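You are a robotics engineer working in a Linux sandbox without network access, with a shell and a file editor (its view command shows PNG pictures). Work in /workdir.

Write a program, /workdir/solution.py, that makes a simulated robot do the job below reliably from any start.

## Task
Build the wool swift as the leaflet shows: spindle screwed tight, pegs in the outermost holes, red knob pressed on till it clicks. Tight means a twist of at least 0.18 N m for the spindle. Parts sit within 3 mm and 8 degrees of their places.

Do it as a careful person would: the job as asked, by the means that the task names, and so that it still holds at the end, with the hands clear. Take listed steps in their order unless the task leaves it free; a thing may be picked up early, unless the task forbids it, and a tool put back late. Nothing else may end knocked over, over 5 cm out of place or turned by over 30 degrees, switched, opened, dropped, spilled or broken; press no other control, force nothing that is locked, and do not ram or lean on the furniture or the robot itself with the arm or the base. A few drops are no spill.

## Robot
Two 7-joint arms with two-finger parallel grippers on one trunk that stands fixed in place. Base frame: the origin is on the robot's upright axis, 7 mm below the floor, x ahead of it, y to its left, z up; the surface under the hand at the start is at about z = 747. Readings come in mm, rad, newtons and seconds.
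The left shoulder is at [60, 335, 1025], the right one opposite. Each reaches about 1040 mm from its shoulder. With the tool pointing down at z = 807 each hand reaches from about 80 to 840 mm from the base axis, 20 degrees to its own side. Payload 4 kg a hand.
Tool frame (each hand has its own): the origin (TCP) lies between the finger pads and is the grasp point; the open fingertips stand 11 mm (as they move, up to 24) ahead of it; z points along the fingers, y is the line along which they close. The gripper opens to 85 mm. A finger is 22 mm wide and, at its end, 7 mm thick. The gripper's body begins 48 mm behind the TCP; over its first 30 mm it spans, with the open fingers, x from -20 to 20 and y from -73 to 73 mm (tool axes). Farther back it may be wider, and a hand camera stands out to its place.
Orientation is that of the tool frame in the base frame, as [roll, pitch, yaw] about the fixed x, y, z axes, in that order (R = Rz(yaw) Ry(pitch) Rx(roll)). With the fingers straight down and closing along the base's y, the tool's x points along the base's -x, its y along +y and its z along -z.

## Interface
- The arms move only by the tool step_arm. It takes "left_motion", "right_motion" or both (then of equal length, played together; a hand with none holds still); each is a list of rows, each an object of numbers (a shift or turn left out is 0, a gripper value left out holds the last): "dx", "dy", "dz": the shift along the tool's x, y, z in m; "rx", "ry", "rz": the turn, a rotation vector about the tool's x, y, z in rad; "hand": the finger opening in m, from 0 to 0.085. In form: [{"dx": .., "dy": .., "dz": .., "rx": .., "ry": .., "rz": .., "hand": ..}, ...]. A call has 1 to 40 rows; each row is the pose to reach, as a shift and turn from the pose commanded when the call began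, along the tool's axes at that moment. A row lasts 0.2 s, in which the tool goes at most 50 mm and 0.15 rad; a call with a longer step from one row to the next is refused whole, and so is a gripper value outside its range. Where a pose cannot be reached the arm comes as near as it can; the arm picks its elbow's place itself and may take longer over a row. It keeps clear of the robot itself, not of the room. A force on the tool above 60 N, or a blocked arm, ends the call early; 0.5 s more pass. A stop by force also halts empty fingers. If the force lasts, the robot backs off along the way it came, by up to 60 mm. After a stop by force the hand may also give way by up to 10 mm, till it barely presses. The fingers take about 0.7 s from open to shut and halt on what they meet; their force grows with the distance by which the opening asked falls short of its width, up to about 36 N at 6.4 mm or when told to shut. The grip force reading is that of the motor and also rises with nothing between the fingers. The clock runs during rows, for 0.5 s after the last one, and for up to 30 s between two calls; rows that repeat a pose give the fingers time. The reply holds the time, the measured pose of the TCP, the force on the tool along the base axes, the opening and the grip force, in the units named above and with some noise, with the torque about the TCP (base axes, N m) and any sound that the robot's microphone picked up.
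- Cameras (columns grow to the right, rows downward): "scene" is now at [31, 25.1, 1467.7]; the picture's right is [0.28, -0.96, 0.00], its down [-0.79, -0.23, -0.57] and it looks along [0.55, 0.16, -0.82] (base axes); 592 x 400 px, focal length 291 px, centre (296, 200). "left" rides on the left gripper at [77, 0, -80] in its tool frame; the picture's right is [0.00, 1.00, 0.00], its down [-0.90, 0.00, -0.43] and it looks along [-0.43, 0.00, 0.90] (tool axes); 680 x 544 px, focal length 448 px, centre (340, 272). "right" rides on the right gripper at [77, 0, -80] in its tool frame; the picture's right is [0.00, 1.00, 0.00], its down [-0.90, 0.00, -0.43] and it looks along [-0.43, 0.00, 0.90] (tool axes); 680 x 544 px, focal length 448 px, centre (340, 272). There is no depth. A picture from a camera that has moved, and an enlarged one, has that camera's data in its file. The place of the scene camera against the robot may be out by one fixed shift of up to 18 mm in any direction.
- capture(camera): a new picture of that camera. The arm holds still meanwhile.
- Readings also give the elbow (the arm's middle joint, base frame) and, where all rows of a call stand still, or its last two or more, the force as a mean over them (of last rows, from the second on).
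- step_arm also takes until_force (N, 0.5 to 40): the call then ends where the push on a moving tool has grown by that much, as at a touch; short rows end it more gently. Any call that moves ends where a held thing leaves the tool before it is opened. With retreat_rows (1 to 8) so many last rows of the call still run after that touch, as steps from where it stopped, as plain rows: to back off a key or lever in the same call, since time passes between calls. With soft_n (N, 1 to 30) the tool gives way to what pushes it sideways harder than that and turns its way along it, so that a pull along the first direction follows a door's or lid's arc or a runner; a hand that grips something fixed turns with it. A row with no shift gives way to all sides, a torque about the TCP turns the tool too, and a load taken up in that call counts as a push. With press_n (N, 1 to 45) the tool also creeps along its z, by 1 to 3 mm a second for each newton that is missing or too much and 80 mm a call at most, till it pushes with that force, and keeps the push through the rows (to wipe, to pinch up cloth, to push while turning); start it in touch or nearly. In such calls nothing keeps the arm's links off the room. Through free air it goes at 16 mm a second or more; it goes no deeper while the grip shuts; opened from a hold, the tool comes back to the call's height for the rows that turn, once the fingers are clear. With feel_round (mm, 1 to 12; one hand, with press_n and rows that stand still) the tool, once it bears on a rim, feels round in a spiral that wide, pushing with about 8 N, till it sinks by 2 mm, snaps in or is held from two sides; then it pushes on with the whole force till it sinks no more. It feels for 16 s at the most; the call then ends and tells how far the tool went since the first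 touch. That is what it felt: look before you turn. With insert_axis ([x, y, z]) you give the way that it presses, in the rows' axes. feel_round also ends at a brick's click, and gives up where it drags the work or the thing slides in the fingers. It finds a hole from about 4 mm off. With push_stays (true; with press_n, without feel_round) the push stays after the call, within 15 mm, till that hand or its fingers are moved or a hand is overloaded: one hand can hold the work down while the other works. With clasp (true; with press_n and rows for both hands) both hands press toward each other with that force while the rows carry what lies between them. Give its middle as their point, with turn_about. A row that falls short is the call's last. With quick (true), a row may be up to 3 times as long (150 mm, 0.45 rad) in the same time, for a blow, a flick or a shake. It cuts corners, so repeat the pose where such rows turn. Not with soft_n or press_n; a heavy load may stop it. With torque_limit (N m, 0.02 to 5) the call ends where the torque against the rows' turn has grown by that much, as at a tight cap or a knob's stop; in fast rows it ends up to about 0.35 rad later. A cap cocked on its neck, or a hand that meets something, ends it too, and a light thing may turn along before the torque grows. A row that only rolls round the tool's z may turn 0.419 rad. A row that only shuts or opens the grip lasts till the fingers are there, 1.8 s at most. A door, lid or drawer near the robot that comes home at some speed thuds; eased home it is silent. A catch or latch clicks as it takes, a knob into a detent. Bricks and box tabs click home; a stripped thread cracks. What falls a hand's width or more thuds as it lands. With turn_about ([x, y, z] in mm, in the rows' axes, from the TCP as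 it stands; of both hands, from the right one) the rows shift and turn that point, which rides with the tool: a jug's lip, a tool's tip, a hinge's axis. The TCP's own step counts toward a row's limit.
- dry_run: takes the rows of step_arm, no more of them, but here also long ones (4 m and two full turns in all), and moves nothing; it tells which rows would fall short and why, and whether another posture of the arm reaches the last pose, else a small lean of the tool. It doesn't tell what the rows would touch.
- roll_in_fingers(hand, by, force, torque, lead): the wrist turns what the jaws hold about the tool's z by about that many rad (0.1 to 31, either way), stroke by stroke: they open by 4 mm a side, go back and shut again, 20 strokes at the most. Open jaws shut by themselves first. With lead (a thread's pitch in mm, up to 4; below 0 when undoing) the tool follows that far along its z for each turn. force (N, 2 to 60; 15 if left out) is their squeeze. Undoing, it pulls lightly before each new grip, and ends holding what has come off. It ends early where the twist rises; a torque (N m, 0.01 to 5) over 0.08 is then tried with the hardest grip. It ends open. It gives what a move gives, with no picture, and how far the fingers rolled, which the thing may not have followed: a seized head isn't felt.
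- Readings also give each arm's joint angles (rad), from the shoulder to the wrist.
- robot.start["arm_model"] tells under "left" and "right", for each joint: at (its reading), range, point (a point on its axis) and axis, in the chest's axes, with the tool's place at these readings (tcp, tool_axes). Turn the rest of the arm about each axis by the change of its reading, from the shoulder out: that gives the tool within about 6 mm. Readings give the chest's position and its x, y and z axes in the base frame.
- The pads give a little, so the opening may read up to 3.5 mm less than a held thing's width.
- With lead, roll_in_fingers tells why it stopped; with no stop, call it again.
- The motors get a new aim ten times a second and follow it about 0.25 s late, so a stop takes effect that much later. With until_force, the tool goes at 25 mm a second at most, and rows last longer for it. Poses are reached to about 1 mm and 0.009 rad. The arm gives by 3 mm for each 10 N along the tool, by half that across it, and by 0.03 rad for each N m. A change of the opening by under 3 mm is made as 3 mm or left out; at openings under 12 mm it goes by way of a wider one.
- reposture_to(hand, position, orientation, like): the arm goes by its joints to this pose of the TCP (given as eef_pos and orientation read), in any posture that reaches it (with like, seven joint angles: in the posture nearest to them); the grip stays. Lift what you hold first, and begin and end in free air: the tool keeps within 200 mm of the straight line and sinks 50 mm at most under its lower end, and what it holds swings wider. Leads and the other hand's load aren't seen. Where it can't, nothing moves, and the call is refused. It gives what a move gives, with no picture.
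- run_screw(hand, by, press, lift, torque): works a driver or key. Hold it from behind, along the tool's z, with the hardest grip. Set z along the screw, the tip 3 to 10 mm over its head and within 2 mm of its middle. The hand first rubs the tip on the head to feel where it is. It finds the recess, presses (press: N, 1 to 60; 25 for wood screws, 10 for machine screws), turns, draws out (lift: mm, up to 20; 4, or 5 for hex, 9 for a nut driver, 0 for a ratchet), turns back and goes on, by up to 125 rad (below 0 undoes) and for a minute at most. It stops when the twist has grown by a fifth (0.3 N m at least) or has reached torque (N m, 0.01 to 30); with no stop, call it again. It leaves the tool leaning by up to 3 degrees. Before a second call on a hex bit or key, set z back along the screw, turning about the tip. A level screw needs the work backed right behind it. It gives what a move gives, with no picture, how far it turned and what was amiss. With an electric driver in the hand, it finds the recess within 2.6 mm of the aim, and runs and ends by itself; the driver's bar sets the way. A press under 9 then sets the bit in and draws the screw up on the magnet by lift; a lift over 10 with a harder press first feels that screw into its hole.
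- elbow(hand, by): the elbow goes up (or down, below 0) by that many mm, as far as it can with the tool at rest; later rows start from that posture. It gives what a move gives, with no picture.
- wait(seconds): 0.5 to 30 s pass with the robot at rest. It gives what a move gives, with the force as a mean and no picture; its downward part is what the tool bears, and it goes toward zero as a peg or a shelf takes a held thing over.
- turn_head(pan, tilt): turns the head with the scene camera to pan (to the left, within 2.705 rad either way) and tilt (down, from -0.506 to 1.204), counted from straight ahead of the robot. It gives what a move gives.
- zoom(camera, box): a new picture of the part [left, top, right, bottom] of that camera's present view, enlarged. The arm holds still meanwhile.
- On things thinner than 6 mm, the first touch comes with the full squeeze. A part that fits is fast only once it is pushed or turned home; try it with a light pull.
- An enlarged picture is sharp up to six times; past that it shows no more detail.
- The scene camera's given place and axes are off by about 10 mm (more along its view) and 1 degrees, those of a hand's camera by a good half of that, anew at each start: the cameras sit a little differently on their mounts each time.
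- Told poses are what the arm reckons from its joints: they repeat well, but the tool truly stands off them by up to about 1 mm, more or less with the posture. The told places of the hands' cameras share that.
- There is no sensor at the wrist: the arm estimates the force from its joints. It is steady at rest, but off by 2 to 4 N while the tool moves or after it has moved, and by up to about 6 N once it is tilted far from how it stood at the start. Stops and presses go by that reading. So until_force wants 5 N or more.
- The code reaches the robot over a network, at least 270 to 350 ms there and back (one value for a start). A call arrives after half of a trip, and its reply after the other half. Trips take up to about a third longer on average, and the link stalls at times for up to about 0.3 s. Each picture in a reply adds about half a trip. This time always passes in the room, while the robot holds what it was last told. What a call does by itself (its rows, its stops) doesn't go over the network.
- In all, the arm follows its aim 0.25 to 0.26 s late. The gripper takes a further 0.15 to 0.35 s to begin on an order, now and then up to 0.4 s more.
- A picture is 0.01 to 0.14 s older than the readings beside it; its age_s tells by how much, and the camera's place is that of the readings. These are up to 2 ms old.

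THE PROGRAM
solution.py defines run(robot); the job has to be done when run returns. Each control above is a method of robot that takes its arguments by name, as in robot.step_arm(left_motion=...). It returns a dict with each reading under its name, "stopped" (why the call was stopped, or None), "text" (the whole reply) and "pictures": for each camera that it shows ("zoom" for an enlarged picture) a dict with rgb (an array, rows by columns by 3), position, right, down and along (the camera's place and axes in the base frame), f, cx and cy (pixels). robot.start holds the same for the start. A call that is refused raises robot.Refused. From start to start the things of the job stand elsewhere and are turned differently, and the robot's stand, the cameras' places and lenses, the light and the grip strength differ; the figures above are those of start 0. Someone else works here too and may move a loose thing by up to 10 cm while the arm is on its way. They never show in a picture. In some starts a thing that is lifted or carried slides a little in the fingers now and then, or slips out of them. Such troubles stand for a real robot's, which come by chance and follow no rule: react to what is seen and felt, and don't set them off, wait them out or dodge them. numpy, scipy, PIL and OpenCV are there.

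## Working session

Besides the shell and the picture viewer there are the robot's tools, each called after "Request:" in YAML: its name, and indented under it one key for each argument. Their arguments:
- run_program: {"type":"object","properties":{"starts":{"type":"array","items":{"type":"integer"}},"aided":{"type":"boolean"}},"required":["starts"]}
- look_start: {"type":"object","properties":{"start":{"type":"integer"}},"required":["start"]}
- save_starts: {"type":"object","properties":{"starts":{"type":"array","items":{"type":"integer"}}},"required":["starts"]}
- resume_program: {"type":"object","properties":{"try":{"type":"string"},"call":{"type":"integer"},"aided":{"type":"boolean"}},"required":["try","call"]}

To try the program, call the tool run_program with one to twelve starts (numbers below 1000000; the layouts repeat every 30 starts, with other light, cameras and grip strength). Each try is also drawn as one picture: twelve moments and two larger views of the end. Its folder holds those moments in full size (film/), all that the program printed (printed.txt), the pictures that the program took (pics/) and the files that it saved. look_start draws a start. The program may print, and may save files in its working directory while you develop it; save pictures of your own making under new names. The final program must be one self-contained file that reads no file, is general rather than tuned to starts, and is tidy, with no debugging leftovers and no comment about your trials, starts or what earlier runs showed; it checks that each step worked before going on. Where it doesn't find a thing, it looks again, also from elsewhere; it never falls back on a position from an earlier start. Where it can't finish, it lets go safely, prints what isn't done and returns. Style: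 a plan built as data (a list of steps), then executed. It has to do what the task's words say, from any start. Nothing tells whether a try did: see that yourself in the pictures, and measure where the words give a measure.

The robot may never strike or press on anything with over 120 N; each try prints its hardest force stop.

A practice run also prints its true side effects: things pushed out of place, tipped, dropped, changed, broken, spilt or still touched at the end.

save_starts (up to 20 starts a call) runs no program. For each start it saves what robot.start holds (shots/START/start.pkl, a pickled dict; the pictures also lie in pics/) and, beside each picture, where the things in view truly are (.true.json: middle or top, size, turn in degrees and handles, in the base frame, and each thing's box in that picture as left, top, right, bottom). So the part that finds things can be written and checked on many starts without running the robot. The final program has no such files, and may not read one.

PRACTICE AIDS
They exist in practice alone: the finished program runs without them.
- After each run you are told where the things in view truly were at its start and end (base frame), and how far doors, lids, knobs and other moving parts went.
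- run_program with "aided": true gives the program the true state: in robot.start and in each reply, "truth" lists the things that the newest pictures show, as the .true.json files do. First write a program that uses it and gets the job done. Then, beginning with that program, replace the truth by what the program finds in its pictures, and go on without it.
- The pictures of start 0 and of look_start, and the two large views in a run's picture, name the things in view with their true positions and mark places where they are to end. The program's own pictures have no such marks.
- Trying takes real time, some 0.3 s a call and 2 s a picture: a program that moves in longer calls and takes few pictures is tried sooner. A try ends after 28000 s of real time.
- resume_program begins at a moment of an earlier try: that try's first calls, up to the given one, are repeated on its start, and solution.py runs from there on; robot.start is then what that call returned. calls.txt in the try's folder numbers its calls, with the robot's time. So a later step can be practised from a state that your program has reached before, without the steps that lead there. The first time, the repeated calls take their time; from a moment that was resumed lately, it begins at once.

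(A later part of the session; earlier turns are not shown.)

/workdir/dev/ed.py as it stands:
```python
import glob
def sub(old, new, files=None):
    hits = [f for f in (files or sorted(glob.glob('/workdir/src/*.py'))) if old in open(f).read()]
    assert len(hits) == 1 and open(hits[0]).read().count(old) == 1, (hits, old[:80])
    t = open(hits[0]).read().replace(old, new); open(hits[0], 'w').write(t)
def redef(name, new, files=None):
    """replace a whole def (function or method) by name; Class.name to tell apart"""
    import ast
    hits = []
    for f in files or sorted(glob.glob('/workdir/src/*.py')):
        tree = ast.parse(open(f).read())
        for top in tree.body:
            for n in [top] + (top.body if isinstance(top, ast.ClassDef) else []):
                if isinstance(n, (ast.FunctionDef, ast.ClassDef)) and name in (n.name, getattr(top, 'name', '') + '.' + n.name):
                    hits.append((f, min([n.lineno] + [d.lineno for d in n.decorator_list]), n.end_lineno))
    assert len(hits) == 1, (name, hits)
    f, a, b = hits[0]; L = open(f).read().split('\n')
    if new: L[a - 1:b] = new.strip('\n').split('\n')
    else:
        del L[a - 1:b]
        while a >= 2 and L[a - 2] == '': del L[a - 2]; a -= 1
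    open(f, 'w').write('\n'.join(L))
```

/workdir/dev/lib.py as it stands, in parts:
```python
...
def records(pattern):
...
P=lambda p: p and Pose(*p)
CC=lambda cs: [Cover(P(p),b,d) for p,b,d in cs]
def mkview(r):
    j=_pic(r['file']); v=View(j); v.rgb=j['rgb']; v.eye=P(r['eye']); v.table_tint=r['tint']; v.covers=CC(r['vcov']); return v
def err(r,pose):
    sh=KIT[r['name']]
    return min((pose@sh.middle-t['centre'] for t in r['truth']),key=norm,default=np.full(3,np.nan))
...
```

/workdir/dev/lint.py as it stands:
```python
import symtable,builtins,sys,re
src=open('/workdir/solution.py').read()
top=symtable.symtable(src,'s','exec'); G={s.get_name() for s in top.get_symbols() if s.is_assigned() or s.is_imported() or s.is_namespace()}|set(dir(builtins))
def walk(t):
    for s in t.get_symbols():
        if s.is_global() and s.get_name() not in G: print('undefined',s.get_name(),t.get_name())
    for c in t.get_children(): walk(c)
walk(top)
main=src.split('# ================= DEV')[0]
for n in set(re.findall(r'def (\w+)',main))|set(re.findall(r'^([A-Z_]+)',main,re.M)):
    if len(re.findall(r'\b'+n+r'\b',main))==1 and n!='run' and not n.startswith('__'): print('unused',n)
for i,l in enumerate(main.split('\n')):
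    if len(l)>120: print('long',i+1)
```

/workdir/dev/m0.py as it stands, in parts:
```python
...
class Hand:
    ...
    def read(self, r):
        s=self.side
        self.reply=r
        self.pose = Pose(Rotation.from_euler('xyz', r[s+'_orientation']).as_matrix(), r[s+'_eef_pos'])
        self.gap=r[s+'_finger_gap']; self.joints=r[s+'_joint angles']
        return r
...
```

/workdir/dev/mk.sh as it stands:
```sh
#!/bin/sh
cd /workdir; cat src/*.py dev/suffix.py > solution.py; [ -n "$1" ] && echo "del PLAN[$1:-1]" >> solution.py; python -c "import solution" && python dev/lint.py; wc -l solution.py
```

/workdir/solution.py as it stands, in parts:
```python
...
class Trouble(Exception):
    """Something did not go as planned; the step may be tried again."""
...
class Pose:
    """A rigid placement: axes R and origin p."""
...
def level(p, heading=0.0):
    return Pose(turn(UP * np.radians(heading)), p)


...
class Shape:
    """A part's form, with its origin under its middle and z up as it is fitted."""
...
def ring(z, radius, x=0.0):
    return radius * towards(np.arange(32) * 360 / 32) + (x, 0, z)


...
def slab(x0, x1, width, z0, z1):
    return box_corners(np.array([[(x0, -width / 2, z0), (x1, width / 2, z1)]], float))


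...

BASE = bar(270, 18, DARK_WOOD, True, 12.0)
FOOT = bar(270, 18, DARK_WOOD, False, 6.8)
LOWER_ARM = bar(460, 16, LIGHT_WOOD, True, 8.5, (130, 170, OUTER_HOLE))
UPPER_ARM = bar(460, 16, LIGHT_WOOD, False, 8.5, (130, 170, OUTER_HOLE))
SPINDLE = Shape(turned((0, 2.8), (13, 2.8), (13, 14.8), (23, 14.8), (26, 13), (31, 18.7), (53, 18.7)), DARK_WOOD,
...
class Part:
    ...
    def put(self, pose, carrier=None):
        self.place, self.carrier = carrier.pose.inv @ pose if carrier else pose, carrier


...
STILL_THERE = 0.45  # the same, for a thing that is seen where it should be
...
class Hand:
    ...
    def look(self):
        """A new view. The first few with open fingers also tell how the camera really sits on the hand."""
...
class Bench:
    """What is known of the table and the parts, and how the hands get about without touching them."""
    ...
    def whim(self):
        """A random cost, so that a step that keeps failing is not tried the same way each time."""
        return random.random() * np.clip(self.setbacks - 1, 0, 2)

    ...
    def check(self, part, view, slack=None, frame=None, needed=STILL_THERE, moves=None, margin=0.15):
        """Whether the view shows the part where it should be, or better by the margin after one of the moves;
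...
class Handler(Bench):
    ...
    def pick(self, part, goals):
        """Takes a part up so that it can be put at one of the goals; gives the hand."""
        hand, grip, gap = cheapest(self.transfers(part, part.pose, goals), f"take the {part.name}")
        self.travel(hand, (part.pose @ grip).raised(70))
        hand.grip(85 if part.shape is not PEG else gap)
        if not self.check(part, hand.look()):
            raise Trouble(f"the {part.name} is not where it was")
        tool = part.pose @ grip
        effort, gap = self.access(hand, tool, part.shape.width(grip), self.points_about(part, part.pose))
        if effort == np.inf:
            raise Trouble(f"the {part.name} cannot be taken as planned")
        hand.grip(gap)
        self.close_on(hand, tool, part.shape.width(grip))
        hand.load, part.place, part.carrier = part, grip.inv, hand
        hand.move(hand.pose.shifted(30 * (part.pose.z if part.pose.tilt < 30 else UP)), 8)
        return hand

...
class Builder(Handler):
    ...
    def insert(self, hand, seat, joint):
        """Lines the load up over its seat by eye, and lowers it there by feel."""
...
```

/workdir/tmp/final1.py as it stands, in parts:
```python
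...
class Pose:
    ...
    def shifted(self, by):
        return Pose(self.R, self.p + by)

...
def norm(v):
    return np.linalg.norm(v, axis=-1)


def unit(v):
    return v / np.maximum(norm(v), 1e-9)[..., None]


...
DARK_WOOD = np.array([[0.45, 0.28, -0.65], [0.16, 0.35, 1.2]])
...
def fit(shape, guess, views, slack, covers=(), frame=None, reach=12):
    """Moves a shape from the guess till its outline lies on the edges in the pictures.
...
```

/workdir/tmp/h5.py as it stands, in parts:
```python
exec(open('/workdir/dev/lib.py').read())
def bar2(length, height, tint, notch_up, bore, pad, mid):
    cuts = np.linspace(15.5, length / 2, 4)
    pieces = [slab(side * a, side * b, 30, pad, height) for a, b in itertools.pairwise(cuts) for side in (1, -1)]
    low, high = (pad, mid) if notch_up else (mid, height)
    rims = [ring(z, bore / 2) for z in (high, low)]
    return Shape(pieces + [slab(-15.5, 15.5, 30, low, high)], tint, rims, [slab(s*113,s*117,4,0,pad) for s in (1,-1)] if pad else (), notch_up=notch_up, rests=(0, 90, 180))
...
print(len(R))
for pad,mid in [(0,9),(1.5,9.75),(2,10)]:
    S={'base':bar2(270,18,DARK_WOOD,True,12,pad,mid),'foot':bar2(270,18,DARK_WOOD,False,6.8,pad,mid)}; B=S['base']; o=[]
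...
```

```bash
cd /workdir && sed -i 's/\[(0,9),(1.5,9.75),(2,10)\]/[(2,9),(2,9.5)]/' tmp/h5.py && export OMP_NUM_THREADS=1 OPENBLAS_NUM_THREADS=1; python tmp/h5.py | grep -v press; cat src/d_hand.py
```

```text
264
2 9 [0.79 0.76 0.55 0.67]
     base cross the foot 22 [0.6  0.77 0.96] xy rms 1.27 z 0.56+-0.36
     base lay the base w 29 [0.73 0.74 0.9 ] xy rms 0.74 z 0.65+-0.40
     base put the lower  27 [0.67 0.78 0.95] xy rms 1.40 z 0.63+-0.41
     base put the washer 28 [0.56 0.76 0.97] xy rms 1.53 z 0.53+-0.39
     base screw the spin 27 [0.65 0.82 0.92] xy rms 1.08 z 0.48+-0.39
     foot cross the foot 22 [0.64 0.68 0.98] xy rms 0.95 z 0.46+-0.84
     foot held 12 [0.91 0.96 1.  ] xy rms 0.91 z 0.34+-0.61
     foot put the lower  14 [0.72 0.81 0.99] xy rms 1.35 z 0.48+-0.32
     foot put the washer 17 [0.63 0.84 0.99] xy rms 1.86 z 0.44+-0.31
     foot screw the spin 25 [0.53 0.76 0.93] xy rms 1.06 z 0.56+-0.35
2 9.5 [0.73 0.77 0.59 0.68]
     base cross the foot 22 [0.58 0.75 0.96] xy rms 1.29 z 0.55+-0.36
     base lay the base w 29 [0.73 0.74 0.97] xy rms 0.79 z 0.65+-0.40
     base put the lower  27 [0.67 0.78 0.95] xy rms 1.40 z 0.63+-0.41
     base put the washer 28 [0.56 0.76 0.97] xy rms 1.53 z 0.53+-0.39
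     base screw the spin 27 [0.65 0.82 0.92] xy rms 1.08 z 0.48+-0.39
     foot cross the foot 22 [0.64 0.68 0.98] xy rms 0.95 z 0.46+-0.84
     foot held 12 [0.91 0.96 1.  ] xy rms 0.91 z 0.34+-0.61
     foot put the lower  14 [0.72 0.81 0.99] xy rms 1.35 z 0.48+-0.32
     foot put the washer 17 [0.63 0.84 0.99] xy rms 1.85 z 0.44+-0.31
     foot screw the spin 25 [0.53 0.76 0.93] xy rms 1.06 z 0.56+-0.35


# ---------------------------------------------------------------- a hand

ROUGH_TABLE_HEIGHT = 747.0
UPPER_LINK, FORE_LINK, WRIST_LINK = 421.0, 314.0, 309.5
USUAL_POSTURE = [-0.4, 0.35, 0.0, 1.55, 0.0, 1.25, 2.0]
PALM_AND_CAMERA = np.array([[(-40, -42, -150), (40, 42, -68)], [(40, -16, -125), (100, 16, -74)],
                            [(-48, -48, -155), (78, 48, -116)], [(-50, -55, -360), (50, 55, -150)]], float)


def fingertip(gap):
    """How far the fingertips stand ahead of the tool's origin at this opening."""
    return np.sqrt(57 ** 2 - (gap / 2 - 5.9) ** 2) - 32.7


def finger_boxes(gap):
    y, tip = gap / 2, fingertip(gap)
    one = np.array([[(-11, y, tip - 38), (11, y + 8, tip)],
                    [(-8, y, tip - 38), (8, y + 16, tip - 3)],
                    [(-20, y, tip - 58), (20, y + 31, tip - 36)],
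                    [(-20, y, -90), (20, max(y + 31, 62), tip - 56)]])
    return np.vstack([one, np.sort(one * (1, -1, 1), axis=1)])


def hand_boxes(gap):
    return np.vstack([finger_boxes(gap), PALM_AND_CAMERA])


def row(move):
    return dict(zip(("dx", "dy", "dz", "rx", "ry", "rz"), map(float, np.r_[move.p / 1000, turn_vector(move.R)])))


class Hand:
    """One arm with its gripper and camera."""

    def __init__(self, robot, side, sounds):
        self.robot, self.side, self.sign = robot, side, 1 if side == "left" else -1
        self.shoulder = np.array([60.0, 335 * self.sign, 1025])
        self.rest = pointing_down((460, 510 * self.sign, ROUGH_TABLE_HEIGHT + 270), -90 * self.sign)
        self.resting_bones = self.bones(self.rest)
        self.sounds = sounds        # all that the robot has heard
        self.load = None            # the part it carries
        self.is_shut = False
        self.partner = None         # the other hand
        self.mounts, self.table_tints = [], []
        self.call("wait", seconds=0.5)
        self.view = self.picture()
        self.mount = self.told_mount = self.pose.inv @ self.view.eye

    holds_work = property(lambda self: self.is_shut and not self.load)
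    twist = property(lambda self: -self.sign * self.joints[6])
    is_wound_up = property(lambda self: self.joints[1::2].min() < -3 or abs(self.joints[:6:2]).max() > 140)

    def ask(self, control, **arguments):
        try:
            reply = getattr(self.robot, control)(**arguments)
        except self.robot.Refused as refusal:
            raise Trouble(f"{control} was refused: {refusal}")
        self.sounds += re.findall(r"\w+", str(reply.get("heard", "")))
        return reply

    def call(self, control, **arguments):
        reply = self.ask(control, **arguments)
        angles, position, self.gap, joints, self.elbow = (
            reply[f"{self.side}_{name}"] for name in ("orientation", "eef_pos", "finger_gap", "joint angles", "elbow"))
        self.pose = Pose(Rotation.from_euler("xyz", angles).as_matrix(), position)
        self.joints = np.degrees(joints)
        return reply

    def picture(self):
        return View(self.ask("capture", camera=self.side)["pictures"][self.side])

    def look(self):
        """A new view. The first few with open fingers also tell how the camera really sits on the hand."""
        self.view = self.picture()
        self.pose = self.view.eye @ self.told_mount.inv
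        if len(self.table_tints) < 5:
            self.table_tints.append(self.view.greenest_tint())
        self.view.eye, self.view.table_tint = self.pose @ self.mount, np.median(self.table_tints, 0)
        if len(self.mounts) < 7 and self.gap > 84.5:
            match = tool_in_picture(self.view, self.pose)
            if match.support > 0.75:
                error = self.told_mount.inv @ match.pose.inv @ self.view.eye
                self.mounts.append(np.r_[error.p, turn_vector(error.R)])
                self.mount = self.told_mount.nudged(np.median(self.mounts, 0))
        return self.view_from(self.pose)

    def view_from(self, pose):
        """The last picture, with the camera and the fingers where they are at this pose of the tool."""
        view = copy.copy(self.view)
        gap = min(self.gap, self.load.held_width - 1) if self.load else self.gap
        view.eye, view.covers = pose @ self.mount, [Cover(pose, grown(finger_boxes(gap), 1.5))]
        return view

    def wrist_and_elbow(self, pose):
        """Where they are at this pose of the tool, with the elbow up."""
        wrist = pose.p - WRIST_LINK * pose.z
        stretch, along = norm(wrist - self.shoulder), unit(wrist - self.shoulder)
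        share = np.clip((stretch ** 2 + UPPER_LINK ** 2 - FORE_LINK ** 2) / (2 * stretch), -UPPER_LINK, UPPER_LINK)
        upward = unit(UP - along[2] * along)
        return wrist, self.shoulder + share * along + np.sqrt(UPPER_LINK ** 2 - share ** 2) * upward

    def posture(self, pose):
        """The arm's stretch from shoulder to wrist, and the wrist's bend and twist."""
        wrist, elbow = self.wrist_and_elbow(pose)
        return norm(wrist - self.shoulder), angle_between(wrist - elbow, pose.z), bearing((wrist - elbow) @ pose.R)

    def bones(self, pose):
        """Points along the middle of the arm, from the palm to the shoulder."""
        chain = np.array([pose @ (25, 0, -100), *self.wrist_and_elbow(pose), self.shoulder])
        return np.linspace(chain[:-1], chain[1:], 7).reshape(-1, 3)

    def crowding(self, pose, partner_pose=None):
        """How near the arm comes to the other one, which rests unless it holds the work; 1 is too near."""
        other = self.partner
        bones = other.bones(partner_pose or other.pose) if partner_pose or other.holds_work else other.resting_bones
        return 155 / norm(self.bones(pose)[:, None] - bones).min()

    def cramping(self, pose):
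        """How near the wrist comes to the trunk, the upper arm to upright and the forearm to the end of its roll."""
        wrist, elbow = self.wrist_and_elbow(pose)
        upper, fore = elbow - self.shoulder, unit(wrist - elbow)
        hinge = unit(np.cross(upper, fore))
        roll = abs(bearing((pose.z @ np.cross(hinge, fore) + 0.05, pose.z @ hinge)))
        return 165 / norm(wrist[:2]), angle_between(upper, (wrist - self.shoulder) * (1, 1, 0)) / 82, roll / 125

    def reaches(self, pose):
        stretch, bend, _ = self.posture(pose)
        return 258 < stretch < 720 and bend < 110 and self.crowding(pose) < 1.05 and max(self.cramping(pose)) < 1.08

    def strain(self, *poses):
        """How awkward the worst of these poses is: about 0 to 3, or infinite when out of reach."""
        shares = np.abs([((stretch - 490) / 220, bend / 105, twist / 145, self.crowding(pose), *self.cramping(pose))
                         for pose in poses for stretch, bend, twist in [self.posture(pose)]]).max(0)
        return np.sum(shares ** 4) if shares.max() < 1 else np.inf

    def clearance(self, pose, gap, points):
        """How near the hand comes to any of the points, up to 40 mm."""
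        local = pose.inv @ points
        near = local[((local > (-90, -115, -400)) & (local < (140, 115, 65))).all(1)]
        return box_distance(near, hand_boxes(gap)).min(initial=40)

    def way(self, a, b, step=40.0):
        """Poses from a to b, turning the way round that the wrist can go."""
        def end_twist(path):
            return abs(np.unwrap([self.twist / 4] + [self.posture(pose)[2] for pose in [a, *path]], period=360)[-1])

        return min((blend(a, b, step, laps) for laps in (0, 1, -1)), key=end_twist)

    def play(self, start, poses, **options):
        return self.call("step_arm", **{f"{self.side}_motion": [row(start.inv @ pose) for pose in poses]}, **options)

    def follow(self, path, **options):
        """Plays the poses, one a row, up to a touch if until_force asks for one; gives the last reply."""
        start, batch = self.pose, 39 if options or self.load else 22
        for k in range(0, len(path), batch):
            poses = path[k:k + batch]
            reply = self.play(start, poses, **options)
            if "out of reach" in reply["text"] or "near the robot" in reply["text"]:
                self.go_back([start, *poses])
                raise Stuck(f"the {self.side} hand fell short")
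            if reply["stopped"] and "as much as was asked" not in reply["stopped"] and "press_n" not in options:
                raise Trouble(f"the {self.side} hand was stopped: {reply['stopped']}")
            if reply["stopped"]:
                break
            start = poses[-1]
        return reply

    def go_back(self, path):
        """Returns to the start of a path along which the hand got stuck."""
        k = np.argmin([norm(pose.p - self.pose.p) + 300 * norm(turn_vector(pose.R.T @ self.pose.R)) for pose in path])
        back = path[max(k - 1, 0)::-1]
        self.play(self.pose, (blend(self.pose, back[0], 40) + back)[:40])

    def move(self, goal, step=40.0):
        self.follow(self.way(self.pose, goal, step) + [goal])

    def raise_elbow(self):
        if norm(self.elbow - self.wrist_and_elbow(self.pose)[1]) > 35:
            self.call("elbow", hand=self.side, by=200)

    def unwind(self):
        """Goes by the joints to the place of rest, in the arm's usual posture."""
        self.call("reposture_to", hand=self.side, position=self.rest.p.tolist(), like=USUAL_POSTURE,
                  orientation=Rotation.from_matrix(self.rest.R).as_euler("xyz").tolist())

    def settle(self, goal, within=0.3):
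        """Moves to the goal and corrects what is left over."""
        for _ in range(4):
            miss = goal.p - self.pose.p
            if norm(miss[:2]) < within and abs(miss[2]) < 1.5 and norm(turn_vector(goal.R.T @ self.pose.R)) < 0.012:
                return
            self.move(goal, 15)

    def lower(self, height, force, step, tries=4):
        """Goes straight down to that height or to a touch that proves real; gives how far short it ends."""
        for _ in range(tries):
            before = self.pose.p[2]
            reply = self.follow(self.way(self.pose, self.pose.raised(height - before), step), until_force=force)
            if not reply["stopped"] or self.pose.p[2] > before - 2 or self.pose.p[2] < height + 1:
                break
        return self.pose.p[2] - height

    def press(self, force, seconds, drag=0.0, **options):
        """Pushes straight down with that force, at first in one place, then along the drag."""
        poses = [self.pose] * (5 * seconds - 1) + blend(self.pose, self.pose.shifted(drag), 4)
        self.follow(poses, press_n=force, insert_axis=list(map(float, -self.pose.R[2])), **options)

    @contextmanager
    def standing_firm(self):
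        """A hand that holds the work gives way when the other one is stopped by a touch; this brings it back."""
        pose = self.pose
        yield
        if self.holds_work:
            self.call("wait", seconds=0.5)
            self.settle(pose, 1)

    def grip(self, gap):
        if self.is_shut or abs(gap - self.gap) > 3:
            self.call("step_arm", **{f"{self.side}_motion": [{"hand": gap / 1000}]})
        self.is_shut = gap == 0

    def grasp(self, width):
        self.grip(0)
        if not -4 < self.gap - width < 5:
            raise Trouble(f"the {self.side} fingers did not close on the part")
```

```bash
cd /workdir && cat > tmp/h6.py <<'E'
exec(open('/workdir/tmp/h5.py').read().split("run='051")[0])
G={}
for r in records('0[45][03-9]*'):
    if r['truth']: G.setdefault((r['run'],r['pic']),[]).append(r)
G=[g for g in G.values() if g[0]['held'] and g[-1]['name'] in('base','foot') and not g[-1]['held']]
print(len(G))
for pad,mid in [(0,9),(1,9),(2,9),(2,10)]:
    S={'base':bar2(270,18,DARK_WOOD,True,12,pad,mid),'foot':bar2(270,18,DARK_WOOD,False,6.8,pad,mid)}; E={}
    for g in G:
        def f(r,d=0): return fit(S[r['name']],P(r['guess']).shifted(d),[mkview(r)],r['slack'],CC(r['covers']),P(r['frame'])).pose
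        l=g[0]; lp=P(l['pose'])
        if l['name']=='foot': lp=f(l,lp.p-l['guess'][1])
        p=f(g[1])
        if len(g)>2: p=f(g[2],p.p-g[1]['pose'][1])
        e=err(l,lp)-err(g[-1],p); u=unit((p.p-l['eye'][1])*(1,1,0)); E.setdefault(l['name'],[]).append((e@u,np.cross(u,e)[2]))
    print(pad,mid)
    for k in E: e=np.array(E[k]); print('   ',k,len(e),np.median(e,0),np.percentile(norm(e),[50,90,100]))
E
export OMP_NUM_THREADS=1 OPENBLAS_NUM_THREADS=1; time python tmp/h6.py
```

```text
168
0 9
    foot 43 [-0.62  0.07] [0.81 1.53 1.83]
    spindle 43 [-0.05  0.13] [0.68 1.38 7.45]
    washer 43 [-0.88  0.04] [1.74 5.33 9.16]
    lower arm 39 [-0.31 -0.1 ] [0.8  1.56 3.12]
1 9
    foot 43 [-0.39  0.06] [0.68 1.36 1.77]
    spindle 43 [-0.01  0.08] [0.68 1.53 7.49]
    washer 43 [-1.13  0.03] [1.7  5.28 9.1 ]
    lower arm 39 [-0.19 -0.13] [0.74 2.04 5.7 ]
2 9
    foot 43 [-0.21  0.16] [0.67 1.27 1.82]
    spindle 43 [0.15 0.15] [0.81 1.55 7.55]
    washer 43 [-1.15  0.04] [1.63 5.23 9.04]
    lower arm 39 [-0.02 -0.11] [0.67 2.   5.45]
2 10
    foot 43 [0.16 0.07] [0.68 1.14 2.42]
    spindle 43 [0.15 0.15] [0.81 1.55 7.55]
    washer 43 [-1.15  0.04] [1.63 5.23 9.04]
    lower arm 39 [-0.02 -0.11] [0.67 2.   5.45]
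real	0m57.858s
user	0m55.968s
sys	0m1.707s
```

```bash
cd /workdir && cat > tmp/h7.py <<'E'
exec(open('/workdir/tmp/h6.py').read().split("for pad,mid in")[0])
for g in G:
    l=g[0]; e=err(l,P(l['pose']))-err(g[-1],P(g[-1]['pose']))
    if norm(e[:2])>2.2: print(l['run'],l['n'],l['name'],'%.2f'%l['support'],'guess',err(l,P(l['guess'])),'fit',err(l,P(l['pose'])),'|',[(err(r,P(r['guess']))[:2],err(r,P(r['pose']))[:2]) for r in g[1:2]],err(g[-1],P(g[-1]['pose']))[:2])
E
export OMP_NUM_THREADS=1 OPENBLAS_NUM_THREADS=1; python tmp/h7.py | sed 's/array//g'
```

```text
168
043_start60 314 lower arm 0.99 guess [2.   0.88 0.97] fit [0.92 0.29 0.81] | [(([ 0.69, -1.26]), ([ 0.87, -0.47]))] [-1.09 -4.99]
043_start61 243 washer 0.46 guess [0.95 1.11 1.72] fit [ 6.75  4.65 11.62] | [(([ 1.61, -0.27]), ([1.45, 0.37]))] [0.59 0.55]
043_start62 232 washer 0.41 guess [1.55 0.69 0.99] fit [-0.94 -1.66 -1.52] | [(([ 2.32, -0.49]), ([ 2.26, -0.11]))] [0.89 0.36]
043_start63 163 spindle 0.60 guess [-0.44  0.77  1.51] fit [-4.02  6.52 12.77] | [(([0.11, 0.56]), ([0.05, 0.56]))] [0.12 0.33]
043_start63 217 washer 0.62 guess [ 0.03  0.46 -0.54] fit [-5.61 -1.   -7.76] | [(([1.34, 0.87]), ([1.19, 0.52]))] [0.63 0.81]
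043_start64 217 washer 0.44 guess [0.66 0.25 0.79] fit [4.4  3.79 6.94] | [(([1.98, 0.44]), ([1.71, 0.59]))] [0.79 0.84]
043_start65 198 washer 0.39 guess [1.24 0.5  0.3 ] fit [2.12 1.86 4.4 ] | [(([ 0.64, -0.36]), ([ 0.72, -0.33]))] [ 0.89 -0.11]
043_start66 211 washer 0.45 guess [ 1.28  0.4  -0.4 ] fit [3.45 1.44 2.29] | [(([ 1.06, -1.06]), ([ 0.51, -0.8 ]))] [-0.58 -0.23]
043_start67 224 washer 0.40 guess [0.48 0.54 0.57] fit [ 5.16  4.97 10.72] | [(([1.72, 0.68]), ([1.2 , 0.98]))] [0.32 1.25]
043_start68 187 washer 0.44 guess [-0.38 -0.14  1.09] fit [1.59 0.95 4.53] | [(([ 0.18, -1.17]), ([ 0.2 , -1.16]))] [ 0.37 -0.9 ]
044_start73 96 foot 0.95 guess [-45.61  46.81   0.14] fit [-1.58  2.56  1.09] | [(([0.06, 1.21]), ([0.12, 0.77]))] [0.12 0.77]
044_start73 199 washer 0.78 guess [0.85 0.47 0.23] fit [0.69 0.31 0.74] | [(([-1.06,  0.22]), ([-3.77, -3.23]))] [-2.49 -1.77]
045_start76 225 lower arm 0.94 guess [ 2.08 -1.65  1.46] fit [ 1.15 -0.74  0.75] | [(([-1.01,  1.27]), ([-1.61,  0.91]))] [-0.6   1.64]
045_start78 189 washer 0.46 guess [ 0.45  0.78 -0.2 ] fit [1.83 2.06 3.78] | [(([ 1.48, -1.03]), ([-0.25, -0.52]))] [ 0.21 -0.47]
045_start80 224 washer 0.54 guess [0.55 1.6  1.38] fit [1.84 3.24 4.66] | [(([0.58, 0.63]), ([0.74, 0.98]))] [0.22 1.14]
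045_start83 217 washer 0.45 guess [-0.11  0.27  0.4 ] fit [ 6.28  3.52 10.75] | [(([-1.54, -0.25]), ([-1.85, -1.1 ]))] [-1.51 -1.3 ]
045_start83 245 lower arm 0.96 guess [ 0.13 -0.09  3.49] fit [ 0.08 -0.44  0.4 ] | [(([-1.45, -0.57]), ([ 0.09, -3.32]))] [ 0.09 -3.32]
045_start86 131 spindle 0.49 guess [-0.2   0.11  0.25] fit [ 0.6  -0.96  2.9 ] | [(([-0.12,  0.18]), ([-0.23, -0.02]))] [-0.09  1.56]
047_start107 200 washer 0.43 guess [2.1  0.82 1.28] fit [5.79 3.15 8.18] | [(([-0.15, -0.99]), ([ 0.6 , -0.72]))] [ 1.48 -0.25]
047_start94 238 washer 0.52 guess [ 0.72 -0.27  1.18] fit [-2.17 -1.9  -1.66] | [(([-0.85, -0.23]), ([-0.68, -0.32]))] [0.66 0.02]
047_start95 238 washer 0.41 guess [-0.7  -1.21  0.09] fit [2.91 2.4  6.31] | [(([ 0.7 , -1.19]), ([-0.28, -0.91]))] [ 1.   -0.53]
049_start99 201 washer 0.77 guess [0.59 0.93 0.17] fit [0.73 0.99 0.18] | [(([-1.19,  1.25]), ([-1.15,  1.25]))] [4.85 2.92]
049_start99 237 washer 0.35 guess [ 0.73  0.42 -1.78] fit [ 0.68  0.43 -2.91] | [(([-0.27,  0.79]), ([-0.05,  0.62]))] [-2.12 -3.46]
050_start97 236 washer 0.56 guess [ 2.93 -1.76  1.4 ] fit [ 2.74 -1.71  1.59] | [(([0.3 , 1.52]), ([0.11, 0.61]))] [0.15 0.45]
```

```bash
cd /workdir && cat > tmp/e.py <<'E'
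import sys; sys.path.insert(0,'/workdir/dev')
from ed import *
redef('bar','''
def bar(length, pads, tint, notch_up, bore, peg_holes=()):
    """A bar that is notched halfway through and stands on pads so thick."""
    cuts, top = np.linspace(15.5, length / 2, 4), pads + 16
    pieces = [slab(side * a, side * b, 30, pads, top) for a, b in itertools.pairwise(cuts) for side in (1, -1)]
    low, high = (pads, top - 8) if notch_up else (top - 8, top)
    rims = [ring(z, bore / 2) for z in (high, low)]
    rims += [ring(z, 4.9, side * x) for z in (top, pads) for x in peg_holes for side in (1, -1)]
    faint = [slab(side * 110, side * 124, 14, 0, pads) for side in (1, -1) if pads]
    return Shape(pieces + [slab(-15.5, 15.5, 30, low, high)], tint, rims, faint, notch_up=notch_up, rests=(0, 90, 180))
''')
sub('BASE = bar(270, 18,','BASE = bar(270, 2,')
sub('FOOT = bar(270, 18,','FOOT = bar(270, 2,')
sub('LOWER_ARM = bar(460, 16,','LOWER_ARM = bar(460, 0,')
sub('UPPER_ARM = bar(460, 16,','UPPER_ARM = bar(460, 0,')
sub('''        if not self.check(part, hand.look()):
            raise Trouble(f"the {part.name} is not where it was")
        tool''','''        if not self.check(part, hand.look(), needed=STILL_THERE - self.whim() / 10):
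            raise Trouble(f"the {part.name} is not where it was")
        tool''')
E
python tmp/e.py && sh dev/mk.sh 4 && cat >> solution.py <<'E'
_s0 = search
def search(part, *a):
    p = copy.copy(part)
    if p.name == 'base': p.place = p.place or Pose()
    return _s0(p, *a)
E
```

```text
1967 solution.py
```

Request:
resume_program:
  try: "051_start112"
  call: 102
  aided: true

```text
start 112: the program crashed; ended at 236 s after 0 calls; force stops 0; side effects: none; picture: runs/052_start112/film.png
truly, at the start (base frame, mm): swift base middle [548.0, 17.0, 756.0], turned -67.0 degrees; cross foot middle [498.0, 250.0, 756.0], turned 10.0 degrees; thick washer middle [472.0, -306.0, 772.0], turned 156.0 degrees; swift arm middle [571.0, 340.0, 755.0], turned 2.0 degrees; swift arm middle [556.0, 448.0, 755.0], turned 4.0 degrees; skein peg middle [425.0, -214.0, 809.0], turned 156.0 degrees; skein peg middle [471.0, -234.0, 809.0], turned 156.0 degrees; skein peg middle [517.0, -255.0, 809.0], turned 156.0 degrees; skein peg middle [562.0, -275.0, 809.0], turned 156.0 degrees; spindle middle [701.0, -109.0, 766.0], turned -156.0 degrees; red knob middle [533.0, -333.0, 778.0], turned -114.0 degrees; drilled block middle [479.0, -276.0, 760.0], turned -114.0 degrees; wool ball middle [888.0, -462.0, 777.0], turned -127.0 degrees
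truly, at the end (base frame, mm): swift base middle [594.0, -75.0, 762.0], turned -64.0 degrees; cross foot middle [498.0, 250.0, 756.0], turned 10.0 degrees; thick washer middle [472.0, -306.0, 772.0], turned 156.0 degrees; swift arm middle [571.0, 340.0, 755.0], turned 2.0 degrees; swift arm middle [556.0, 448.0, 755.0], turned 4.0 degrees; skein peg middle [425.0, -214.0, 809.0], turned 156.0 degrees; skein peg middle [471.0, -234.0, 809.0], turned 156.0 degrees; skein peg middle [517.0, -255.0, 809.0], turned 156.0 degrees; skein peg middle [562.0, -275.0, 809.0], turned 156.0 degrees; spindle middle [701.0, -109.0, 766.0], turned -156.0 degrees; red knob middle [533.0, -333.0, 778.0], turned -114.0 degrees; drilled block middle [479.0, -276.0, 760.0], turned -114.0 degrees
Traceback (most recent call last):
  File "solution.py", line 1962, in run
    rng = np.random.default_rng(int(robot.start['left_eef_pos'][0] * 10 + robot.start['pictures']['scene']['rgb'].mean()))
                                                                          ~~~~~~~~~~~~~~~~~~~~~~~^^^^^^^^^
KeyError: 'scene'
```

```bash
cd /workdir && sed -i "s/robot.start\['pictures'\]\['scene'\]\['rgb'\].mean()/sum(p['rgb'].mean() for p in robot.start['pictures'].values())/" dev/suffix.py solution.py && python -c "import solution"
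```

```text
(no output)
```

Request:
resume_program:
  try: "051_start112"
  call: 102
  aided: true

```text
start 112: the program ran to its end; ended at 3824 s after 1296 calls; force stops 0; side effects: none; picture: runs/053_start112/film.png
truly, at the start (base frame, mm): swift base middle [548.0, 17.0, 756.0], turned -67.0 degrees; cross foot middle [498.0, 250.0, 756.0], turned 10.0 degrees; thick washer middle [472.0, -306.0, 772.0], turned 156.0 degrees; swift arm middle [571.0, 340.0, 755.0], turned 2.0 degrees; swift arm middle [556.0, 448.0, 755.0], turned 4.0 degrees; skein peg middle [425.0, -214.0, 809.0], turned 156.0 degrees; skein peg middle [471.0, -234.0, 809.0], turned 156.0 degrees; skein peg middle [517.0, -255.0, 809.0], turned 156.0 degrees; skein peg middle [562.0, -275.0, 809.0], turned 156.0 degrees; spindle middle [701.0, -109.0, 766.0], turned -156.0 degrees; red knob middle [533.0, -333.0, 778.0], turned -114.0 degrees; drilled block middle [479.0, -276.0, 760.0], turned -114.0 degrees; wool ball middle [888.0, -462.0, 777.0], turned -127.0 degrees
truly, at the end (base frame, mm): swift base middle [594.0, -75.0, 762.0], turned -64.0 degrees; cross foot middle [498.0, 250.0, 756.0], turned 10.0 degrees; thick washer middle [472.0, -306.0, 772.0], turned 156.0 degrees; swift arm middle [571.0, 340.0, 755.0], turned 2.0 degrees; swift arm middle [556.0, 448.0, 755.0], turned 4.0 degrees; skein peg middle [425.0, -214.0, 809.0], turned 156.0 degrees; skein peg middle [471.0, -234.0, 809.0], turned 156.0 degrees; skein peg middle [517.0, -255.0, 809.0], turned 156.0 degrees; skein peg middle [562.0, -275.0, 809.0], turned 156.0 degrees; spindle middle [701.0, -109.0, 766.0], turned -156.0 degrees; red knob middle [533.0, -333.0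, 778.0], turned -114.0 degrees; drilled block middle [479.0, -276.0, 760.0], turned -114.0 degrees
find the parts: the foot is nowhere to be seen
find the parts: the foot is nowhere to be seen
find the parts: the foot is nowhere to be seen
find the parts: the foot is nowhere to be seen
find the parts: the foot is nowhere to be seen
find the parts: the foot is nowhere to be seen
find the parts: the foot is nowhere to be seen
find the parts: the foot is nowhere to be seen
Not done: find the parts; lay the base where there is room; cross the foot over the base; screw the spindle in tight; stand clear
```

```bash
cd /workdir && head -12 runs/053_start112/trace.txt | cut -c1-170
```

```text
1 238     wait r [483.2, -330.3, 1026.5] F [0.1, -1.8, 0.5] g 85.3 {'seconds': 0.5} 
3 239     wait r [483.2, -330.3, 1026.5] F [0.1, -1.9, 0.4] g 85.3 {'seconds': 0.5} 
4 239 STEP find the parts cpu 0
6 243     turn r [459.6, -510.3, 1017.1] F [0.0, 0.3, 0.6] g 85.3 {'pan': 0.05, 'tilt': 0.9} 
20 265     elbo r [480.4, -147.4, 1004.9] F [-0.2, 0.1, -0.1] g 85.3 {'hand': 'right', 'by': 200} ['right hand out of reach, approached as far as the arm can: row 1']
23 269     elbo r [529.4, -151.4, 1005.8] F [-0.8, -0.9, 2.2] g 85.3 {'hand': 'right', 'by': 200} ['right hand out of reach, approached as far as the arm can: row 1']
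26 280     elbo r [531.5, 166.4, 959.1] F [0.2, -2.0, 1.4] g 85.3 {'hand': 'right', 'by': 200} ['right hand out of reach, approached as far as the arm can: row 1']
29 287     elbo r [422.2, 274.0, 996.5] F [0.0, -0.2, 1.8] g 85.3 {'hand': 'right', 'by': 200} ['right hand out of reach, approached as far as the arm can: row 1']
30 287  examine lower arm [571.7 336.1 759.9] True [570.8 339.6 747.3] h1.9 t0.3 ERR [-0.2 -0.4  0.3] yaw 2 tilt 0
33 303     elbo r [457.5, -510.2, 1019.7] F [0.4, -0.3, 0.9] g 85.3 {'hand': 'right', 'by': 200} ['right hand out of reach, approached as far as the arm can: row 1']
38 311  examine upper arm [558.2 447.2 758.3] True [557.4 447.8 747.1] h4.4 t0.4 ERR [ 1.4 -0.2  0.1] yaw 4 tilt 180
42 343  examine base [501.  247.3 757.1] True [498.  250.2 766.6] h9.7 t0.7 ERR [-95.9 325.3  -4.4] yaw -64 tilt 90
```

```bash
cd /workdir && sh dev/mk.sh 4 && cat >> solution.py <<'E'
_f0 = Bench.find
def _find(self, part, views=None):
    if part.name == 'base' and not part.place:
        part.put(level((548, 17, 747), -67)); return part.middle
    return _f0(self, part, views)
Bench.find = _find
E
```

```text
1967 solution.py
```

Request:
resume_program:
  try: "051_start112"
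  call: 102
  aided: true

```text
start 112: the program ran to its end; ended at 901 s after 218 calls; force stops 0; side effects: none; picture: runs/054_start112/film.png
truly, at the start (base frame, mm): swift base middle [548.0, 17.0, 756.0], turned -67.0 degrees; cross foot middle [498.0, 250.0, 756.0], turned 10.0 degrees; thick washer middle [472.0, -306.0, 772.0], turned 156.0 degrees; swift arm middle [571.0, 340.0, 755.0], turned 2.0 degrees; swift arm middle [556.0, 448.0, 755.0], turned 4.0 degrees; skein peg middle [425.0, -214.0, 809.0], turned 156.0 degrees; skein peg middle [471.0, -234.0, 809.0], turned 156.0 degrees; skein peg middle [517.0, -255.0, 809.0], turned 156.0 degrees; skein peg middle [562.0, -275.0, 809.0], turned 156.0 degrees; spindle middle [701.0, -109.0, 766.0], turned -156.0 degrees; red knob middle [533.0, -333.0, 778.0], turned -114.0 degrees; drilled block middle [479.0, -276.0, 760.0], turned -114.0 degrees; wool ball middle [888.0, -462.0, 777.0], turned -127.0 degrees
truly, at the end (base frame, mm): swift base middle [470.0, 76.0, 756.0], turned 148.0 degrees; cross foot middle [470.0, 76.0, 756.0], turned -120.0 degrees; thick washer middle [472.0, -306.0, 772.0], turned 156.0 degrees; swift arm middle [571.0, 340.0, 755.0], turned 2.0 degrees; swift arm middle [556.0, 448.0, 755.0], turned 4.0 degrees; skein peg middle [425.0, -214.0, 809.0], turned 156.0 degrees; skein peg middle [471.0, -234.0, 809.0], turned 156.0 degrees; skein peg middle [517.0, -255.0, 809.0], turned 156.0 degrees; skein peg middle [562.0, -275.0, 809.0], turned 156.0 degrees; spindle middle [470.0, 76.0, 797.0], turned 112.0 degrees; red knob middle [533.0, -333.0, 778.0], turned -114.0 degrees; drilled block middle [479.0, -276.0, 760.0], turned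 -114.0 degrees
lay the base where there is room: the base is not where it was
The swift is built.
```

```bash
cd /workdir && grep -E "see base|examine base|see foot|MEASURE|site| g 1[0-9]\." runs/054_start112/trace.txt | cut -c1-170; cat src/a_geometry.py | head -40
```

```text
74 396  site [470.   75.  747.3] h150.0 t0.0 [] table 747.3 [7, 7] [  5.5  10.7 -17.4]
78 418   see base  FAIL 0.21 [559.8  15.1 747.3] h-64.0 t0.0 d [11.8 -1.9 -0. ] [0. 0. 3.] 
91 441   see base  FAIL 0.24 [542.3  20.8 747.3] h-64.3 t0.0 d [-5.7  3.8 -0. ] [0.  0.  2.7] 
93 446  examine base [548.   17.  767.3] True [587.5 -80.3 764.3] h-63.9 t89.6 ERR [ 1.6 -1.4  2.4] yaw -64 tilt 90
95 450   see foot  ok 1.00 [498.6 249.  747.3] h9.7 t0.0 d [ 0.2 -1.2  0. ] [0. 0. 0.] ERR [ 0.6 -1.   0.3]
99 458  site [470.   75.  747.3] h150.0 t0.0 [] table 747.3 [7, 7] [  5.5  10.7 -17.4]
103 474   see base  ok 0.71 [587.2 -80.6 764.3] h-64.0 t89.6 d [-0.3 -0.2  0. ] [ 0.  -0.  -0.1] ERR [ 1.3 -1.6  2.4]
107 484     step r [579.7, -44.7, 781.9] F [1.4, -0.1, 2.2] g 15.8  
110 496     elbo r [435.4, 68.6, 865.4] F [0.7, -2.0, -0.3] g 15.8 {'hand': 'right', 'by': 200} ['right hand out of reach, approached as far as the arm can: row 1']
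111 496   see base HELD ok 0.71 [470.7  74.2 846.4] h0.1 t45.1 d [0.1 0.5 0.3] [ 0.  -0.3  0.1] ERR [ 1.8 -1.4  2.7]
125 544   see base HELD ok 0.97 [470.4  72.3 780.8] h150.0 t1.2 d [1.5 0.4 2.1] [ 0.  -1.   0.2] ERR [ 0.6  0.3 -0.2]
130 554   see base  ok 1.00 [470.3  75.2 747.3] h149.9 t0.0 d [ 0.3  0.2 -0. ] [ 0.   0.  -0.1] ERR [ 0.3 -0.8  0.3]
133 558   see foot  ok 1.00 [498.4 249.6 747.3] h9.7 t0.0 d [-0.2  0.6 -0. ] [ 0.  0. -0.] ERR [ 0.4 -0.4  0.3]
141 583   see foot HELD ok 0.99 [516.2  -2.8 785.2] h-119.8 t0.4 d [ 0.4 -0.1  0.1] [-0.  -0.  -0.1] ERR [0.2 0.1 0.2]
141 583   see base  ok 0.98 [469.8  75.4 747.2] h149.9 t0.0 d [-0.5  0.2 -0.1] [0. 0. 0.] ERR [-0.2 -0.6  0.2]
156 614   see base  ok 0.99 [470.7  76.9 747.2] h149.8 t0.0 d [ 0.9  1.4 -0. ] [ 0.   0.  -0.1] ERR [0.7 0.9 0.2]
156 614   see foot  ok 0.97 [470.7  76.9 747.5] h-120.3 t0.3 d [ 0.  -0.   0.3] [ 0.3 -0.2 -0.2] ERR [0.7 0.8 0.5]
156 614  MEASURE foot [0.  0.3]
170 652   see base  ok 0.99 [470.7  75.9 747.2] h149.9 t0.0 d [ 0.  -0.9  0.1] [0.  0.  0.1] ERR [ 0.7 -0.1  0.2]
170 652   see foot  ok 1.00 [471.2  75.7 747.2] h-120.6 t0.0 d [ 0.5 -0.3 -0. ] [ 0.   0.  -0.3] ERR [ 1.2 -0.3  0.2]
191 694   see foot  ok 0.93 [471.   76.1 747.2] h-120.1 t0.0 d [-0.2  0.4 -0. ] [0.  0.  0.4] ERR [1.  0.1 0.2]
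200 713   see base  ok 1.00 [470.5  75.3 747.3] h149.9 t0.0 d [-0.5 -0.8  0. ] [0. 0. 0.] ERR [ 0.5 -0.7  0.3]
200 713   see foot  ok 0.93 [470.3  75.6 747.3] h-120.5 t0.0 d [-0.2  0.3 -0. ] [ 0.   0.  -0.4] ERR [ 0.3 -0.4  0.3]
"""Builds the wool swift in the leaflet's order. Lengths are in mm, angles in degrees."""
import copy
import itertools
import random
import re
from collections import deque
from contextlib import contextmanager, suppress
from dataclasses import dataclass

import cv2
import numpy as np
from scipy import ndimage
from scipy.spatial import KDTree
from scipy.spatial.transform import Rotation

# ---------------------------------------------------------------- geometry

UP = np.array([0.0, 0.0, 1.0])


class Trouble(Exception):
    """Something did not go as planned; the step may be tried again."""


class NoWay(Trouble):
    """No pose or path within reach and clear of everything was found."""


class Stuck(Trouble):
    """An arm could not follow its path."""


class Pose:
    """A rigid placement: axes R and origin p."""

    def __init__(self, R=None, p=(0, 0, 0)):
        self.R = np.eye(3) if R is None else np.asarray(R, float)
        self.p = np.asarray(p, float)

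    def __matmul__(self, other):
```

```bash
cd /workdir && cat src/*.py > solution.py && python -c "import solution" && python dev/lint.py; wc -l solution.py; md5sum solution.py; cp solution.py tmp/final2.py
```

```text
1844 solution.py
112bc5ecb3b572d55e5ad5aafaa27449  solution.py
```

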